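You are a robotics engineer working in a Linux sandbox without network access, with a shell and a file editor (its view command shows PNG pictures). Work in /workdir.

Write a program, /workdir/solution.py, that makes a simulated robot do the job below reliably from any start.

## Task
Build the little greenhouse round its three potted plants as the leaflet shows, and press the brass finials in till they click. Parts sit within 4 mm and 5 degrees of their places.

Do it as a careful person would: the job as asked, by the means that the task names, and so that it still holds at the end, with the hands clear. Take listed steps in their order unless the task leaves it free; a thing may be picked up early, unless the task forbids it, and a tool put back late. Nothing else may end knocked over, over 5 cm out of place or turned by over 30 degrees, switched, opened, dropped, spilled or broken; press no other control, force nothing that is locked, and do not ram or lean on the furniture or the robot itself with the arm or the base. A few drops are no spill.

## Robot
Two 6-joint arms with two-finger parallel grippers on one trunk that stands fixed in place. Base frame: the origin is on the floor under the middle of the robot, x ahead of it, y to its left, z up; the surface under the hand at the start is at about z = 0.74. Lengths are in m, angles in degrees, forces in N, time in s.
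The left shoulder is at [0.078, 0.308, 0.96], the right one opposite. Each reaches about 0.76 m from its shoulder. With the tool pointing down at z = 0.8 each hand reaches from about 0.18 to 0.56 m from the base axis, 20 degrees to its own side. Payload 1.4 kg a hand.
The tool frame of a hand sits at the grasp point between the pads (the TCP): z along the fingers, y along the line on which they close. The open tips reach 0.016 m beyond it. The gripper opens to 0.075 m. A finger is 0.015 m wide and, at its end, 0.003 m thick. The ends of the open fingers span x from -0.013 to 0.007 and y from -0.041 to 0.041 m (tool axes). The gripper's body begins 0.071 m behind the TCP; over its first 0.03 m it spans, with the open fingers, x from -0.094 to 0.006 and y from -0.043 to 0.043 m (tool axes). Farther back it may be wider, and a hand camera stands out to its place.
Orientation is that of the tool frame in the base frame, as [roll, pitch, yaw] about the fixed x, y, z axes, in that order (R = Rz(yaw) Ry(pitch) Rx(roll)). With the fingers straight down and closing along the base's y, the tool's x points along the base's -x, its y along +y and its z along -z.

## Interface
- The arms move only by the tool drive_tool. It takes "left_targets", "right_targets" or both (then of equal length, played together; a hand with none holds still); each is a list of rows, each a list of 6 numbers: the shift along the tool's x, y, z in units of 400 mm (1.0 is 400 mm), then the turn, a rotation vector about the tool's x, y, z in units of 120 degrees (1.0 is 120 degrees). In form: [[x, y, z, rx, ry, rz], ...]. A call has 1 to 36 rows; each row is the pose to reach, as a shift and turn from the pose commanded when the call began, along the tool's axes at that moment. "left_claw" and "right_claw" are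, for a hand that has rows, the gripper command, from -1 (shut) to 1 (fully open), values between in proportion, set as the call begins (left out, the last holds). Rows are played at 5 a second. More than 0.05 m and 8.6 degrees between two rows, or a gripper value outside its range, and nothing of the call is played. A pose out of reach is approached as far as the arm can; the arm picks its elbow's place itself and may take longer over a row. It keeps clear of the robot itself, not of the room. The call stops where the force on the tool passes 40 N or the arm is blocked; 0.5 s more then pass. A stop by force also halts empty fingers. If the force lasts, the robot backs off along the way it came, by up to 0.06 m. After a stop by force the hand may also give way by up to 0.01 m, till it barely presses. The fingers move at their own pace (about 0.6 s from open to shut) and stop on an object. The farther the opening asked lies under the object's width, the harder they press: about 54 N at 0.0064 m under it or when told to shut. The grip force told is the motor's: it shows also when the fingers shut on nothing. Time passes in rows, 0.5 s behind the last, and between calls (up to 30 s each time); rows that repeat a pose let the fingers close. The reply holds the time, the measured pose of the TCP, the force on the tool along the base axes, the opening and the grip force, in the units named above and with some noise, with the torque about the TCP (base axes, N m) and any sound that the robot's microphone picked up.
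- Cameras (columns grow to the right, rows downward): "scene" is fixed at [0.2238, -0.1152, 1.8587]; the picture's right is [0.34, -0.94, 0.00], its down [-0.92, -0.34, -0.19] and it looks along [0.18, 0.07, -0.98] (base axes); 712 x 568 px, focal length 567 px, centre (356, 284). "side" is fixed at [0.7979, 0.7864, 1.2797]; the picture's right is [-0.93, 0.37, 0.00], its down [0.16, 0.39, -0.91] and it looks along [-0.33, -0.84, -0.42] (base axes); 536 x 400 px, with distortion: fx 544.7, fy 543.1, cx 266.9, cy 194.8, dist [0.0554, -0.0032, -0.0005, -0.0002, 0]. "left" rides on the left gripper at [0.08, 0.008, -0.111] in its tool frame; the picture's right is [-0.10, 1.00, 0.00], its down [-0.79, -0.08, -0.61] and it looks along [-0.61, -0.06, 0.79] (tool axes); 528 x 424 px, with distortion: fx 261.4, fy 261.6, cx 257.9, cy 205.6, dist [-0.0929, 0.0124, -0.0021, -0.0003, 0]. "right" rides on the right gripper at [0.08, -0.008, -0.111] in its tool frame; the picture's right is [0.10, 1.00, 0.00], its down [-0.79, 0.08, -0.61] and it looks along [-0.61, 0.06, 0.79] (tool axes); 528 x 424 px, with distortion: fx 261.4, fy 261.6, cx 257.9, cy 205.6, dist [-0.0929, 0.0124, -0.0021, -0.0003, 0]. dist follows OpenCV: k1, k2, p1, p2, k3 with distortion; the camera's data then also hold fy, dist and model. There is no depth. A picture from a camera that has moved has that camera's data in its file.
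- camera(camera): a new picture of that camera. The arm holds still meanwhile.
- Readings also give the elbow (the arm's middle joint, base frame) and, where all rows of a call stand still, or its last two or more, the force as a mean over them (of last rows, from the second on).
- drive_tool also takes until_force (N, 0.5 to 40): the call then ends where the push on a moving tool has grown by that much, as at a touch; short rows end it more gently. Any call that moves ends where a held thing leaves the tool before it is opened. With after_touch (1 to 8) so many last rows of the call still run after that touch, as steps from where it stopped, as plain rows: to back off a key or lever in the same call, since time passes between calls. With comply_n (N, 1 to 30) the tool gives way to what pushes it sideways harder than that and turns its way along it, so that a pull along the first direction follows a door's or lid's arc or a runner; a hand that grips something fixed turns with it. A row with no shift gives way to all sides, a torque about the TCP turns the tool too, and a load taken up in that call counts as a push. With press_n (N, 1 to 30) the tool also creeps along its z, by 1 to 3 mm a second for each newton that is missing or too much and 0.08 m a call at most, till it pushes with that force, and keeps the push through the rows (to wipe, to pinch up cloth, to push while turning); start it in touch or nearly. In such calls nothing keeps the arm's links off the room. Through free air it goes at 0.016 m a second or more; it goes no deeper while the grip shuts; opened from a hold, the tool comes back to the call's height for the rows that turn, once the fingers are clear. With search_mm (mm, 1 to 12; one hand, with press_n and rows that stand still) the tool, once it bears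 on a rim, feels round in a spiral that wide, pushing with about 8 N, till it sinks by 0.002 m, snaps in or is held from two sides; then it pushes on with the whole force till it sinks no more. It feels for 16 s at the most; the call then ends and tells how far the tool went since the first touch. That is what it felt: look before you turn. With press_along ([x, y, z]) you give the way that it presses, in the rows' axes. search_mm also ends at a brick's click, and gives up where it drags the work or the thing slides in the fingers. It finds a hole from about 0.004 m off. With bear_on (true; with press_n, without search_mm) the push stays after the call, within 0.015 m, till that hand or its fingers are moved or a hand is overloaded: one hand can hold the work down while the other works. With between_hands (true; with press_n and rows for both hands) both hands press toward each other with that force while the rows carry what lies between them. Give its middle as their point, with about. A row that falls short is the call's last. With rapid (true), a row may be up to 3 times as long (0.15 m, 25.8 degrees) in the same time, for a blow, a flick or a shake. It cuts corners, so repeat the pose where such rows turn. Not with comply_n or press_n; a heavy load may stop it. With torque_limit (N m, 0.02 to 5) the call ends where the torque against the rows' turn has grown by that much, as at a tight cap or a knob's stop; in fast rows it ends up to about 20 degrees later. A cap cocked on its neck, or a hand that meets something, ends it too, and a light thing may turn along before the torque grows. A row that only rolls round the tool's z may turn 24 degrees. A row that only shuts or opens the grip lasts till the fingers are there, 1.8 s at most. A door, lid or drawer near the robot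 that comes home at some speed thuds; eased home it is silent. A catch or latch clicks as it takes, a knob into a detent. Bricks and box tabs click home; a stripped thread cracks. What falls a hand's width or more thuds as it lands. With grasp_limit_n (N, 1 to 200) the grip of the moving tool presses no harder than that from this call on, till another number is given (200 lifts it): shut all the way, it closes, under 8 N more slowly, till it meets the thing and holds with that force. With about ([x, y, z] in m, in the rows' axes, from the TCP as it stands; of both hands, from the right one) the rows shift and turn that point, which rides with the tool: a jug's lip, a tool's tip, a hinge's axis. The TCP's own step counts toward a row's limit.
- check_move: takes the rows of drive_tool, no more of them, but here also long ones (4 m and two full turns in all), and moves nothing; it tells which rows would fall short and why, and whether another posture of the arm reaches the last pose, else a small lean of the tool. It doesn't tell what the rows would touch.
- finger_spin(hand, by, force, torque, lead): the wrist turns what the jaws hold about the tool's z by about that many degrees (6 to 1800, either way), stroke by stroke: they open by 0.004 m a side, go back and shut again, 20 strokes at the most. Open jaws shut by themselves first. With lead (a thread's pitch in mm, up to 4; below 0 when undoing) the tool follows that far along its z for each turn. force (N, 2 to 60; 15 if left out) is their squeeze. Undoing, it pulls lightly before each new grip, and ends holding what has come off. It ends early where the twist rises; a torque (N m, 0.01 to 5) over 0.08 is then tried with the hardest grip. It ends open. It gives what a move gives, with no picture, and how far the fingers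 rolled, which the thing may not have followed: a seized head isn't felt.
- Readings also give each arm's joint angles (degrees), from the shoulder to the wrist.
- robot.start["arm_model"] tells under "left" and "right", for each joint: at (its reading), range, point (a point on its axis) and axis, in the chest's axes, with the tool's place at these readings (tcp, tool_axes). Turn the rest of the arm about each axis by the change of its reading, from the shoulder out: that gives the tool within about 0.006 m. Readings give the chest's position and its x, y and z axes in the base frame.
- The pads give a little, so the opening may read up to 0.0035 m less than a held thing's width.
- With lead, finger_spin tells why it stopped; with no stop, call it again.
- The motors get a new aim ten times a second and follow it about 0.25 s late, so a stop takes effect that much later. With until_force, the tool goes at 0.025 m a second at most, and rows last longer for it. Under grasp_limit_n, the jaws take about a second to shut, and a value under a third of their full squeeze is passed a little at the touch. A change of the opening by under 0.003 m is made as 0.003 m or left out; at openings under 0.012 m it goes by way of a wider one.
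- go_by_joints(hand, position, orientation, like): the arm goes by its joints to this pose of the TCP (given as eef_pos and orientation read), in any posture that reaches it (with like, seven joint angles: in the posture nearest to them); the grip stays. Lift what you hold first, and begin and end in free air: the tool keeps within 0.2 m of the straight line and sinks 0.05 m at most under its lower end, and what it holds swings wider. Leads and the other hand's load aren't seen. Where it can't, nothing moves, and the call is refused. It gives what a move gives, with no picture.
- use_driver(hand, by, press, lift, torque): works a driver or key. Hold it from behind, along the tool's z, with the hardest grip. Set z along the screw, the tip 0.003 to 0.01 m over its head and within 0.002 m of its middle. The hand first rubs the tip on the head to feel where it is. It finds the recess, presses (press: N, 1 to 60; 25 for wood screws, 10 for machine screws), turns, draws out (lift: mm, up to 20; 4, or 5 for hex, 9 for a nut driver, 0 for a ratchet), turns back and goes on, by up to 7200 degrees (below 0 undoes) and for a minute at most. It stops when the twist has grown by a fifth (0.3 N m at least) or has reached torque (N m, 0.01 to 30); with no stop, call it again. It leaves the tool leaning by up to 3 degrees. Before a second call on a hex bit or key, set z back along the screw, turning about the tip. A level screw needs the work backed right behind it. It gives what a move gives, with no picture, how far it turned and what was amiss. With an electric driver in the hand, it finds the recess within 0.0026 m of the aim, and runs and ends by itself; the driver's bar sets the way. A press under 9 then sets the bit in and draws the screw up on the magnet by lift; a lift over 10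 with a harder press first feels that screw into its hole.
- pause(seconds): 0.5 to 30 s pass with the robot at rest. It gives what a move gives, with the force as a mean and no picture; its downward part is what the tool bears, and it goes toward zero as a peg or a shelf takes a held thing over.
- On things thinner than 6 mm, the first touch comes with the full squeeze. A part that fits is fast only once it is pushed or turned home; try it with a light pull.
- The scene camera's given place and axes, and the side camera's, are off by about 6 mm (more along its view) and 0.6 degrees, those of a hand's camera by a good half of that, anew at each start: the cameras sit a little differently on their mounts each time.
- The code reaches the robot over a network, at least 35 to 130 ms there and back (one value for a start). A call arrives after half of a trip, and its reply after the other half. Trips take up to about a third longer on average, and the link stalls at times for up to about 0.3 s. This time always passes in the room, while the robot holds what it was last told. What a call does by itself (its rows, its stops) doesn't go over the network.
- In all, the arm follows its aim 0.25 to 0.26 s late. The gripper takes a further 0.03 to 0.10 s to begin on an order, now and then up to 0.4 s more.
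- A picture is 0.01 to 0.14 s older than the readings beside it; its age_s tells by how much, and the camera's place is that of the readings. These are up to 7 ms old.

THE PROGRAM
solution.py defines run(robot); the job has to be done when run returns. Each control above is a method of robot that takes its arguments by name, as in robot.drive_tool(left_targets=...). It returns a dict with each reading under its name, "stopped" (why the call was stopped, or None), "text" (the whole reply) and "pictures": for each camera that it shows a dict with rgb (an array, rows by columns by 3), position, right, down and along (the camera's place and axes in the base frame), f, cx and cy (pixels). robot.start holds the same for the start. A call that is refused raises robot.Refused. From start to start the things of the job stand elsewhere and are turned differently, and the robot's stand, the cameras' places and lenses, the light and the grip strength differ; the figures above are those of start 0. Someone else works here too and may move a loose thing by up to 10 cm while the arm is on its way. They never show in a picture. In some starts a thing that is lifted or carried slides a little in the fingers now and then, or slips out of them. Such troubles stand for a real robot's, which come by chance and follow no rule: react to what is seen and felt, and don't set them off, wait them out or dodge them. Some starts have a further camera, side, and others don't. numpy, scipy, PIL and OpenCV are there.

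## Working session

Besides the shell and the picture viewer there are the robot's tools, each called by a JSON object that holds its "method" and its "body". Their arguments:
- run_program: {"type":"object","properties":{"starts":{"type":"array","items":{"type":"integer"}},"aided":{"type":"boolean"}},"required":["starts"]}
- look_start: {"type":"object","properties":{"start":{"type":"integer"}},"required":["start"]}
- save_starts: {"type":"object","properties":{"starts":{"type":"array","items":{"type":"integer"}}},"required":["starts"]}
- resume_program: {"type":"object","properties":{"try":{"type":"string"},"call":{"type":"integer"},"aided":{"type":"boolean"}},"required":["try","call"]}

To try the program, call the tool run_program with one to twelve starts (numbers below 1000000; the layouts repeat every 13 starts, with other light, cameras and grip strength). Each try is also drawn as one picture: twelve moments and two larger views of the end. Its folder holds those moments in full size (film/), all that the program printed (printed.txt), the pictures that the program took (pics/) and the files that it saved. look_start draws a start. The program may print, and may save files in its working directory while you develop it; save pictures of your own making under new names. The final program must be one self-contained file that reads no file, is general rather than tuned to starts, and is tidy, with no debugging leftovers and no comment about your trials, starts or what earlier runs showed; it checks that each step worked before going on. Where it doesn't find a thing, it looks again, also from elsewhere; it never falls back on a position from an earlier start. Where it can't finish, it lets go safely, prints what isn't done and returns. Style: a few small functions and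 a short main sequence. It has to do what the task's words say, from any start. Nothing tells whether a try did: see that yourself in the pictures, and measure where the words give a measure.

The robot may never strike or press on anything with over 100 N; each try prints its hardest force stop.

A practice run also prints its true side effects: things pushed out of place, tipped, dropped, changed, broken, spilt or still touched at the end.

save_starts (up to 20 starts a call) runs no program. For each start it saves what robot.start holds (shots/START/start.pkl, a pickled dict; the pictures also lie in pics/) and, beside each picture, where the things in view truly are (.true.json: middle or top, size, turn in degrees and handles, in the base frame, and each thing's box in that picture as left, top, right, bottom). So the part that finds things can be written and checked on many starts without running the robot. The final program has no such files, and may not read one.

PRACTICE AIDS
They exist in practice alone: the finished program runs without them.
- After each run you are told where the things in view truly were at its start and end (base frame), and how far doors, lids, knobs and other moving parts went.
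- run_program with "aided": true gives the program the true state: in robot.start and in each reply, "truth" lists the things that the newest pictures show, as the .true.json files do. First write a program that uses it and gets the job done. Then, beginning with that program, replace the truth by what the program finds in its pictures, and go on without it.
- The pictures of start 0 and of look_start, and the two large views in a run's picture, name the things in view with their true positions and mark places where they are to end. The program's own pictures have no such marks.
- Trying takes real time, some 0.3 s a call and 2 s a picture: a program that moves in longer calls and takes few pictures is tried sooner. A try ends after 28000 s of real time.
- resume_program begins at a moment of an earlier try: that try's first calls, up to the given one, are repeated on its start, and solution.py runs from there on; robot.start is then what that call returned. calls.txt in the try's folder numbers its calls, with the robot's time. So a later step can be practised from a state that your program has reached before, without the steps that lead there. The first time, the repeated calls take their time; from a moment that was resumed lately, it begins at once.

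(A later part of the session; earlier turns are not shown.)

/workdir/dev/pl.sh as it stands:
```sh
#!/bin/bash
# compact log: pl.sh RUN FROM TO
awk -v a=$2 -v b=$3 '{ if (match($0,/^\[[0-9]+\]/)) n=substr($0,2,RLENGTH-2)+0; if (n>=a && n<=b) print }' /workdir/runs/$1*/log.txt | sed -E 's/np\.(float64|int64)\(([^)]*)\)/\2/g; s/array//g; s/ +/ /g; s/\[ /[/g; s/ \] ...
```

{"method": "run_program", "body": {"starts": [52,53,56,57]}}

```text
start 52: the program ran to its end; ended at 2131 s after 1210 calls; force stops 0; side effects: none; picture: runs/039_start52/film.png
truly, at the start (base frame, m): small aloe pot middle [0.428, -0.05, 0.778], turned -70.0 degrees; small moss pot middle [0.546, 0.198, 0.778], turned 32.0 degrees; small houseleek pot middle [0.428, -0.193, 0.778], turned -149.0 degrees; corner post middle [0.66, 0.25, 0.816], turned -90.0 degrees; corner post middle [0.6, 0.25, 0.816], turned -90.0 degrees; corner post middle [0.54, 0.25, 0.816], turned -90.0 degrees; corner post middle [0.48, 0.25, 0.816], turned -90.0 degrees; wide pane middle [0.67, 0.11, 0.798], turned -90.0 degrees; narrow pane middle [0.566, 0.11, 0.798], turned -90.0 degrees; wide pane middle [0.618, 0.11, 0.798], turned -90.0 degrees; narrow pane middle [0.514, 0.11, 0.798], turned -90.0 degrees; eaves frame middle [0.625, -0.37, 0.755], turned -90.0 degrees; ridge bar middle [0.447, -0.475, 0.758], turned 0.0 degrees; gable middle [0.455, 0.11, 0.776], turned -90.0 degrees; roof pane middle [0.495, -0.34, 0.758], turned -90.0 degrees; gable middle [0.395, 0.11, 0.776], turned -90.0 degrees
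truly, at the end (base frame, m): small aloe pot middle [0.558, -0.064, 0.799], turned -38.0 degrees; small moss pot middle [0.559, -0.112, 0.799], turned 50.0 degrees; small houseleek pot middle [0.558, -0.16, 0.799], turned -162.0 degrees; corner post middle [0.513, -0.032, 0.82], turned -90.0 degrees; corner post middle [0.605, -0.032, 0.82], turned -89.0 degrees; corner post middle [0.514, -0.192, 0.82], turned -90.0 degrees; corner post middle [0.606, -0.192, 0.82], turned -179.0 degrees; wide pane middle [0.513, -0.112, 0.819], turned -90.0 degrees; narrow pane middle [0.56, -0.032, 0.819], turned -179.0 degrees; wide pane middle [0.605, -0.111, 0.819], turned -90.0 degrees; narrow pane middle [0.561, -0.192, 0.819], turned -180.0 degrees; eaves frame middle [0.56, -0.112, 0.876], turned -89.0 degrees; ridge bar middle [0.56, -0.112, 0.921], turned 90.0 degrees; gable middle [0.561, -0.178, 0.899], turned -179.0 degrees; roof pane middle [0.6, -0.112, 0.916], turned -90.0 degrees; gable middle [0.56, -0.046, 0.899], turned -179.0 degrees
[298] A setback: no clear way for the left arm.
[352] A setback: the post does not go in.
[544] A setback: the wide is not where it was seen.
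[993] REPLY drive_tool stopped in row 5 (left hand): the arm was blocked; the commanded pose is now the measured one None
[1002] REPLY drive_tool stopped in row 6 (left hand): the arm was blocked; the commanded pose is now the measured one None
[1210] The greenhouse is built.
[1210] END t=2130 real=1734 mat [-1.   3.3  0.5]

start 53: the program ran to its end; ended at 1871 s after 1087 calls; force stops 0; side effects: none; picture: runs/039_start53/film.png
truly, at the start (base frame, m): small aloe pot middle [0.343, -0.107, 0.778], turned -30.0 degrees; small moss pot middle [0.261, 0.081, 0.778], turned -154.0 degrees; small houseleek pot middle [0.302, -0.008, 0.778], turned 85.0 degrees; corner post middle [0.56, 0.35, 0.816], turned -90.0 degrees; corner post middle [0.5, 0.35, 0.816], turned -90.0 degrees; corner post middle [0.44, 0.35, 0.816], turned -90.0 degrees; corner post middle [0.38, 0.35, 0.816], turned -90.0 degrees; wide pane middle [0.57, 0.21, 0.798], turned -90.0 degrees; narrow pane middle [0.466, 0.21, 0.798], turned -90.0 degrees; wide pane middle [0.518, 0.21, 0.798], turned -90.0 degrees; narrow pane middle [0.414, 0.21, 0.798], turned -90.0 degrees; eaves frame middle [0.525, -0.27, 0.755], turned -90.0 degrees; ridge bar middle [0.347, -0.375, 0.758], turned 0.0 degrees; gable middle [0.355, 0.21, 0.776], turned -90.0 degrees; roof pane middle [0.395, -0.24, 0.758], turned -90.0 degrees; gable middle [0.295, 0.21, 0.776], turned -90.0 degrees
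truly, at the end (base frame, m): small aloe pot middle [0.458, 0.034, 0.799], turned -72.0 degrees; small moss pot middle [0.46, -0.015, 0.799], turned -155.0 degrees; small houseleek pot middle [0.46, -0.064, 0.799], turned -79.0 degrees; corner post middle [0.413, 0.065, 0.82], turned -90.0 degrees; corner post middle [0.505, 0.066, 0.82], turned -180.0 degrees; corner post middle [0.506, -0.094, 0.82], turned -90.0 degrees; corner post middle [0.414, -0.095, 0.82], turned 1.0 degrees; wide pane middle [0.413, -0.015, 0.819], turned -89.0 degrees; narrow pane middle [0.461, -0.095, 0.819], turned 1.0 degrees; wide pane middle [0.506, -0.014, 0.819], turned -89.0 degrees; narrow pane middle [0.458, 0.065, 0.819], turned 1.0 degrees; eaves frame middle [0.46, -0.015, 0.876], turned -89.0 degrees; ridge bar middle [0.459, -0.015, 0.921], turned 90.0 degrees; gable middle [0.46, -0.081, 0.899], turned -179.0 degrees; roof pane middle [0.499, -0.015, 0.916], turned -89.0 degrees; gable middle [0.459, 0.051, 0.899], turned 1.0 degrees
[1050] review roof
[1078] REPLY drive_tool stopped in row 4 (left hand): the arm was blocked; the commanded pose is now the measured one None
[1087] The greenhouse is built.
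[1087] END t=1868 real=1578 mat [-0.9  0.5  0.4]

start 56: the program ran to its end; ended at 2501 s after 1454 calls; force stops 1, the hardest at 40 N; side effects: none; picture: runs/039_start56/film.png
truly, at the start (base frame, m): small aloe pot middle [0.358, -0.1, 0.778], turned -91.0 degrees; small moss pot middle [0.226, -0.097, 0.769], turned -84.0 degrees; small houseleek pot middle [0.248, 0.111, 0.778], turned 76.0 degrees; corner post middle [0.56, 0.3, 0.816], turned -90.0 degrees; corner post middle [0.5, 0.3, 0.816], turned -90.0 degrees; corner post middle [0.44, 0.3, 0.816], turned -90.0 degrees; corner post middle [0.38, 0.3, 0.816], turned -90.0 degrees; wide pane middle [0.57, 0.16, 0.798], turned -90.0 degrees; narrow pane middle [0.466, 0.16, 0.798], turned -90.0 degrees; wide pane middle [0.518, 0.16, 0.798], turned -90.0 degrees; narrow pane middle [0.414, 0.16, 0.798], turned -90.0 degrees; eaves frame middle [0.525, -0.32, 0.755], turned -90.0 degrees; ridge bar middle [0.347, -0.425, 0.758], turned 0.0 degrees; gable middle [0.355, 0.16, 0.776], turned -90.0 degrees; roof pane middle [0.42, -0.281, 0.758], turned 86.0 degrees; gable middle [0.295, 0.16, 0.776], turned -90.0 degrees
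truly, at the end (base frame, m): small aloe pot middle [0.464, -0.016, 0.799], turned 16.0 degrees; small moss pot middle [0.464, -0.064, 0.799], turned 112.0 degrees; small houseleek pot middle [0.464, -0.113, 0.799], turned 93.0 degrees; corner post middle [0.419, 0.015, 0.82], turned -90.0 degrees; corner post middle [0.511, 0.015, 0.82], turned 180.0 degrees; corner post middle [0.419, -0.145, 0.82], turned 90.0 degrees; corner post middle [0.511, -0.145, 0.82], turned -90.0 degrees; wide pane middle [0.419, -0.065, 0.819], turned -90.0 degrees; narrow pane middle [0.466, 0.015, 0.819], turned 0.0 degrees; wide pane middle [0.511, -0.065, 0.819], turned -90.0 degrees; narrow pane middle [0.465, -0.145, 0.819], turned 180.0 degrees; eaves frame middle [0.465, -0.066, 0.876], turned 90.0 degrees; ridge bar middle [0.465, -0.066, 0.921], turned 90.0 degrees; gable middle [0.465, -0.132, 0.899], turned 180.0 degrees; roof pane middle [0.425, -0.281, 0.758], turned 86.0 degrees; gable middle [0.466, 0.0, 0.899], turned 180.0 degrees
[960] A setback: the fingers do not get round the finial.
[996] A setback: the fingers do not get round the finial.
[1032] A setback: the fingers do not get round the finial.
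[1064] A setback: the fingers do not get round the finial.
[1068] review ridge
[1075] A setback: the finial is not where it was seen.
[1119] A setback: the fingers do not get round the finial.
[1133] A setback: the finial is not where it was seen.
[1151] REPLY drive_tool stopped in row 4 (left hand): the force on the tool passed its limit at 40 N (the readings are from after the stop); the comma
[1152] A setback: the finial is out of reach.
[1160] A setback: the finial is not where it was seen.
[1258] A setback: the finial is not where it was seen.
[1298] A setback: the fingers do not get round the finial.
[1302] A setback: no grip on the finial will do.
[1325] A setback: the finial is out of reach.
[1365] Stopped: the finial can't be built in.
[1400] REPLY drive_tool stopped in row 5 (left hand): the arm was blocked; the commanded pose is now the measured one None
[1402] REPLY drive_tool stopped in row 11 (left hand): the arm was blocked; the commanded pose is now the measured one None
[1440] REPLY drive_tool stopped in row 7 (left hand): the arm was blocked; the commanded pose is now the measured one None
[1442] REPLY drive_tool stopped in row 9 (left hand): the arm was blocked; the commanded pose is now the measured one None
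[1444] REPLY drive_tool stopped in row 8 (left hand): the arm was blocked; the commanded pose is now the measured one None
[1454] Not built in: finial, roof, roof.
[1454] END t=2501 real=2039 mat [ 4.5 -0.5 -0.1]

start 57: the program ran to its end; ended at 1924 s after 1136 calls; force stops 0; side effects: none; picture: runs/039_start57/film.png
truly, at the start (base frame, m): small aloe pot middle [0.368, -0.23, 0.778], turned -20.0 degrees; small moss pot middle [0.277, 0.371, 0.769], turned 80.0 degrees; small houseleek pot middle [0.539, -0.196, 0.778], turned -105.0 degrees; corner post middle [0.61, 0.35, 0.816], turned -90.0 degrees; corner post middle [0.55, 0.35, 0.816], turned -90.0 degrees; corner post middle [0.49, 0.35, 0.816], turned -90.0 degrees; corner post middle [0.43, 0.35, 0.816], turned -90.0 degrees; wide pane middle [0.62, 0.21, 0.798], turned -90.0 degrees; narrow pane middle [0.516, 0.21, 0.798], turned -90.0 degrees; wide pane middle [0.568, 0.21, 0.798], turned -90.0 degrees; narrow pane middle [0.464, 0.21, 0.798], turned -90.0 degrees; eaves frame middle [0.583, -0.306, 0.755], turned 179.0 degrees; ridge bar middle [0.473, -0.403, 0.758], turned -3.0 degrees; gable middle [0.405, 0.21, 0.776], turned -90.0 degrees; roof pane middle [0.445, -0.24, 0.758], turned -90.0 degrees; gable middle [0.345, 0.21, 0.776], turned -90.0 degrees
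truly, at the end (base frame, m): small aloe pot middle [0.502, 0.037, 0.799], turned 25.0 degrees; small moss pot middle [0.502, -0.01, 0.799], turned -71.0 degrees; small houseleek pot middle [0.503, -0.059, 0.799], turned 47.0 degrees; corner post middle [0.457, 0.069, 0.82], turned 91.0 degrees; corner post middle [0.549, 0.07, 0.82], turned 1.0 degrees; corner post middle [0.459, -0.091, 0.82], turned -90.0 degrees; corner post middle [0.551, -0.09, 0.82], turned -179.0 degrees; wide pane middle [0.55, -0.01, 0.819], turned -89.0 degrees; narrow pane middle [0.504, -0.091, 0.819], turned 1.0 degrees; wide pane middle [0.458, -0.011, 0.819], turned -89.0 degrees; narrow pane middle [0.502, 0.07, 0.819], turned 1.0 degrees; eaves frame middle [0.504, -0.01, 0.876], turned -89.0 degrees; ridge bar middle [0.504, -0.011, 0.921], turned 91.0 degrees; gable middle [0.505, -0.076, 0.899], turned -179.0 degrees; roof pane middle [0.465, -0.011, 0.916], turned -89.0 degrees; gable middle [0.504, 0.055, 0.899], turned 1.0 degrees
[1121] REPLY drive_tool stopped in row 4 (left hand): the arm was blocked; the commanded pose is now the measured one None
[1123] REPLY drive_tool stopped in row 8 (left hand): the arm was blocked; the commanded pose is now the measured one None
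[1125] REPLY drive_tool stopped in row 8 (left hand): the arm was blocked; the commanded pose is now the measured one None
[1127] REPLY drive_tool stopped in row 8 (left hand): the arm was blocked; the commanded pose is now the measured one None
[1129] REPLY drive_tool stopped in row 8 (left hand): the arm was blocked; the commanded pose is now the measured one None
[1136] The greenhouse is built.
[1136] END t=1922 real=1535 mat [-6.   5.7  1. ]
```

```bash
cd /workdir; sh dev/pl.sh 039_start56 880 1080 | grep -v blur | cut -c1-150 | grep -vE 'settle True|sink True' | head -70
```

```text
[881] grip 200 op 11.4 [-0.3 0.2 -0.1 0.1 0.1 0] q [57. 26. 52. -32. 12. -12.]
[882] set_in_place ('right', 'opening', 11.4, 'tilt', 45.0, 'drop', 0.002)
[888] look r [0.1 0.3 1.5] l [3.8 4.1 0.3] finial 0.70 [-0.9 0 1.6 0.3 -0.3 0]
[893] look r [-0.2 0.2 -0.1] l [0.3 0.1 0.1] finial 0.74 [-0.5 0.1 0 0.1 1.2 0]
[895] dip 11.7 [-0.7 0 -12.2] F [-3.3 0.7 0.7]
[898] look r [0.4 0.3 0.9] l [0 0 0] finial 0.82 [0.2 0 -0.1 0 -0.4 0]
[902] look r [0.5 0 0.2] l [0.1 0.1 0] finial 0.64 [0.2 0.2 0.3 -0.1 0.1 0]
[902] clinch (([0 , -76.1, 173.2]),)
[907] look r [0 -1. 0.8] ridge 0.35 [0 0 0 0 0 0]
[909] look r [0.2 -0.2 0.5] ridge 0.53 [0 -0.1 0.2 0.1 0 0]
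[911] look r [0.1 -0.3 0.1] ridge 0.47 [-0.1 -0.1 0.2 0.1 0 0]
[915] REPLY drive_tool None snap
[915] grip 30 op 44.5 [-0.2 0.2 0 0 0 0] q [11. 7. 71. -62. 43. -101.]
[917] DONE finial [-0.1 -0.1 0.2 -0.1 -0.1 75.]
[917] === 16 finial t=1556 real=1327
[924] stock ro 0.96 ro 0.81 fi 0.33
[924] pick cost 5.2
[924] take ('finial', 'left', 'at', ([-16.3, 215. , 5.9]), 'tilt', 38.0, 'w', 12.0, ([-9.5, 0 , 26.3]))
[927] look l [-0.7 -1.3 1.6] finial 0.51 [0 -4.7 2.6 -4. 0 0]
[930] stock ro 0.96 ro 0.81 fi 0.32
[930] pick cost 3.5
[930] take ('finial', 'left', 'at', ([-12.4, 218.7, 5.9]), 'tilt', 38.0, 'w', 12.0, ([-9.5, 0 , 26.3]))
[933] look l [-0.1 -1.4 1.7] finial 0.49 [0 0 0 0 0 0]
[935] look l [0 -0.7 0.3] finial 0.51 [0 1.6 1.2 4. 0 0]
[937] look l [-0.3 -0.1 0.3] finial 0.65 [0 -3.3 -0.1 -8. 0 0]
[939] look l [0.5 -1.1 0.8] finial 0.66 [0 1.5 0.3 2. 0 0]
[945] settle False 6 [-9.1 1.6 -6.4] [0.3 1.5 0.5] n 4.8 bend 113
[960] settle False 14 [-8.6 0.4 -15.8] [-0.4 1. 0.3] n 8.8 bend 112
[960] A setback: the fingers do not get round the finial.
[964] stock ro 0.95 ro 0.81 fi 0.37
[964] pick cost 5.1
[964] take ('finial', 'left', 'at', ([-12.6, 219.8, 5.9]), 'tilt', 38.0, 'w', 12.0, ([-9.5, 0 , 26.3]))
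[967] look l [-0.6 -0.6 1.1] finial 0.43 [0 1.1 -0.8 2. 0 0]
[969] look l [0.4 -1.3 0.5] finial 0.53 [0 -1.1 -0.1 -2. 0 0]
[971] look l [-0.1 0.2 0.3] finial 0.39 [0 -2.3 -0.9 -8. 0 0]
[973] look l [0.4 -0.5 0.8] finial 0.51 [0 -5.6 0.1 -14. 0 0]
[975] look l [0.9 -1.9 0.7] finial 0.40 [0 7.5 0.1 24. 0 0]
[981] settle False 6 [2.1 -0.4 1.4] [0.3 2.4 -0.4] n 1.1 bend 117
[996] settle False 14 [3.2 1.2 -4.7] [1. -1.3 0.4] n 5.0 bend 113
[996] A setback: the fingers do not get round the finial.
[1000] stock ro 0.95 ro 0.80 fi 0.38
[1000] pick cost 8.8
[1000] take ('finial', 'left', 'at', ([-10.5, 216.7, 5.9]), 'tilt', 38.0, 'w', 12.0, ([-9.5, 0 , 26.3]))
[1003] look l [-0.9 -0.8 1.1] finial 0.52 [0 1.4 3.1 -2. 0 0]
[1005] look l [0.2 -1. 0.5] finial 0.53 [0 -0.5 -0.1 0 0 0]
[1007] look l [0.1 0 0.4] finial 0.52 [0 2.7 1.3 6. 0 0]
[1009] look l [-0.4 0.1 0] finial 0.64 [0 -2.2 -0.2 -4. 0 0]
[1011] look l [-0.4 -1.5 0.4] finial 0.56 [0 -2.9 0.1 -8. 0 0]
[1017] settle False 6 [3. 0.1 0.2] [-1.3 -2.8 0.7] n 2.4 bend 114
[1032] settle False 14 [3.6 0.4 -4.4] [1.5 -1.3 0.6] n 5.2 bend 116
[1032] A setback: the fingers do not get round the finial.
[1036] stock ro 0.94 ro 0.80 fi 0.34
[1036] pick cost 8.0
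[1036] take ('finial', 'left', 'at', ([-10.5, 220.9, 5.9]), 'tilt', 38.0, 'w', 12.0, ([-9.5, 0 , 26.3]))
[1039] look l [-0.3 -1. 1.1] finial 0.45 [0 3.3 0.4 8. 0 0]
[1041] look l [-0.2 -0.5 0.2] finial 0.39 [0 -9.9 1.6 -28. 0 0]
[1043] look l [1.1 -2.1 1.1] finial 0.34 [0 6.1 5.1 10 0 0]
[1045] look l [0.5 -0.4 0.8] finial 0.41 [0 -9.4 -3.4 -16. 0 0]
[1064] settle False 14 [1.3 -0.8 -3.9] [-0.3 -0.7 -1.1] n 3.1 bend 124
[1064] A setback: the fingers do not get round the finial.
[1068] review ridge
[1071] look r [-1.2 0.7 0.8] ridge 0.92 [-0.6 0.1 0.3 0 0.1 0]
[1071] stock ro 0.95 ro 0.81 fi 0.20
[1071] pick cost 6.5
[1071] take ('finial', 'left', 'at', ([-3.1, 226.4, 5.9]), 'tilt', 38.0, 'w', 12.0, ([-9.5, 0 , 26.3]))
[1074] look l [0.4 -2.3 1.2] finial 0.22 [0 0 0 0 0 0]
[1075] look l [0 -0.1 0] finial 0.22 [0 0 0 0 0 0]
[1075] A setback: the finial is not where it was seen.
[1075] peer (['finial'], ([-16.6, 236.7]))
[1078] look l [3.7 -0.5 4.] 
```

```bash
cd /workdir && ls && wc -l src/*.py && ls dev && ls runs 2>/dev/null | tail -20
```

```text
dev
log.txt
pics
runs
shots
solution.py
src
src_023
src_028
src_030
src_031
src_032
src_036
src_037
src_038
src_039
start0
v
   128 src/a_kin.py
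   328 src/b_vis.py
   220 src/c_shapes.py
   298 src/d_arm.py
   333 src/e_shop.py
   244 src/f_plan.py
   324 src/g_find.py
   582 src/h_work.py
    13 src/i_main.py
  2470 total
b1.py
b2.py
build.py
bundle1.pkl
c1.py
c2.py
c3.pkl
c3.py
c4.py
c5.py
cfg.json
d1.py
d2.py
d3.py
devarm.py
e1.py
e2.py
e3.py
e4.py
e5.py
e6.py
e7.py
e8.py
f1.py
f2.py
fin2.py
fincases.pkl
findata.pkl
found0.pkl
found1.pkl
found10.pkl
found11.pkl
found2.pkl
found3.pkl
found4.pkl
found5.pkl
found6.pkl
found7.pkl
found8.pkl
found9.pkl
g1.py
g10.py
g2.py
g3.py
g4.py
g5.py
g6.py
g7.py
g8.py
g9.py
harness.py
j1.py
j2.py
j3.py
k1.py
k2.py
k3.py
kin.py
lay0.pkl
lay1.pkl
lay10.pkl
lay11.pkl
lay12.pkl
lay2.pkl
lay3.pkl
lay4.pkl
lay5.pkl
lay6.pkl
lay7.pkl
lay8.pkl
lay9.pkl
lg.py
m.py
m1.py
o1.py
o2.py
o3.py
off.py
p1.py
p2.py
p3.py
p4.py
p5.py
p6.py
p7.py
pl.sh
poses1.pkl
pshapes.py
q1.py
q10.py
q11.py
q12.py
q13.py
q14.py
q15.py
q16.py
q17.py
q18.py
q19.py
q2.py
q20.py
q21.py
q22.py
q23.py
q24.py
q25.py
q26.py
q27.py
q3.py
q4.py
q5.py
q6.py
q7.py
q8.py
q9.py
rp.py
st.py
steps.py
sub.py
sv.py
t1.py
v1.py
view.py
vis.py
w1.py
w2.py
x1.py
x10.py
x11.py
x2.py
x3.py
x4.py
x5.py
x6.py
x7.py
x8.py
x9.py
z.py
035_start0
035_start1
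035_start11
035_start9
036_start18
036_start28
036_start51
036_start7
037_start16
037_start20
037_start25
037_start35
038_start21
038_start23
038_start38
038_start41
039_start52
039_start53
039_start56
039_start57
```

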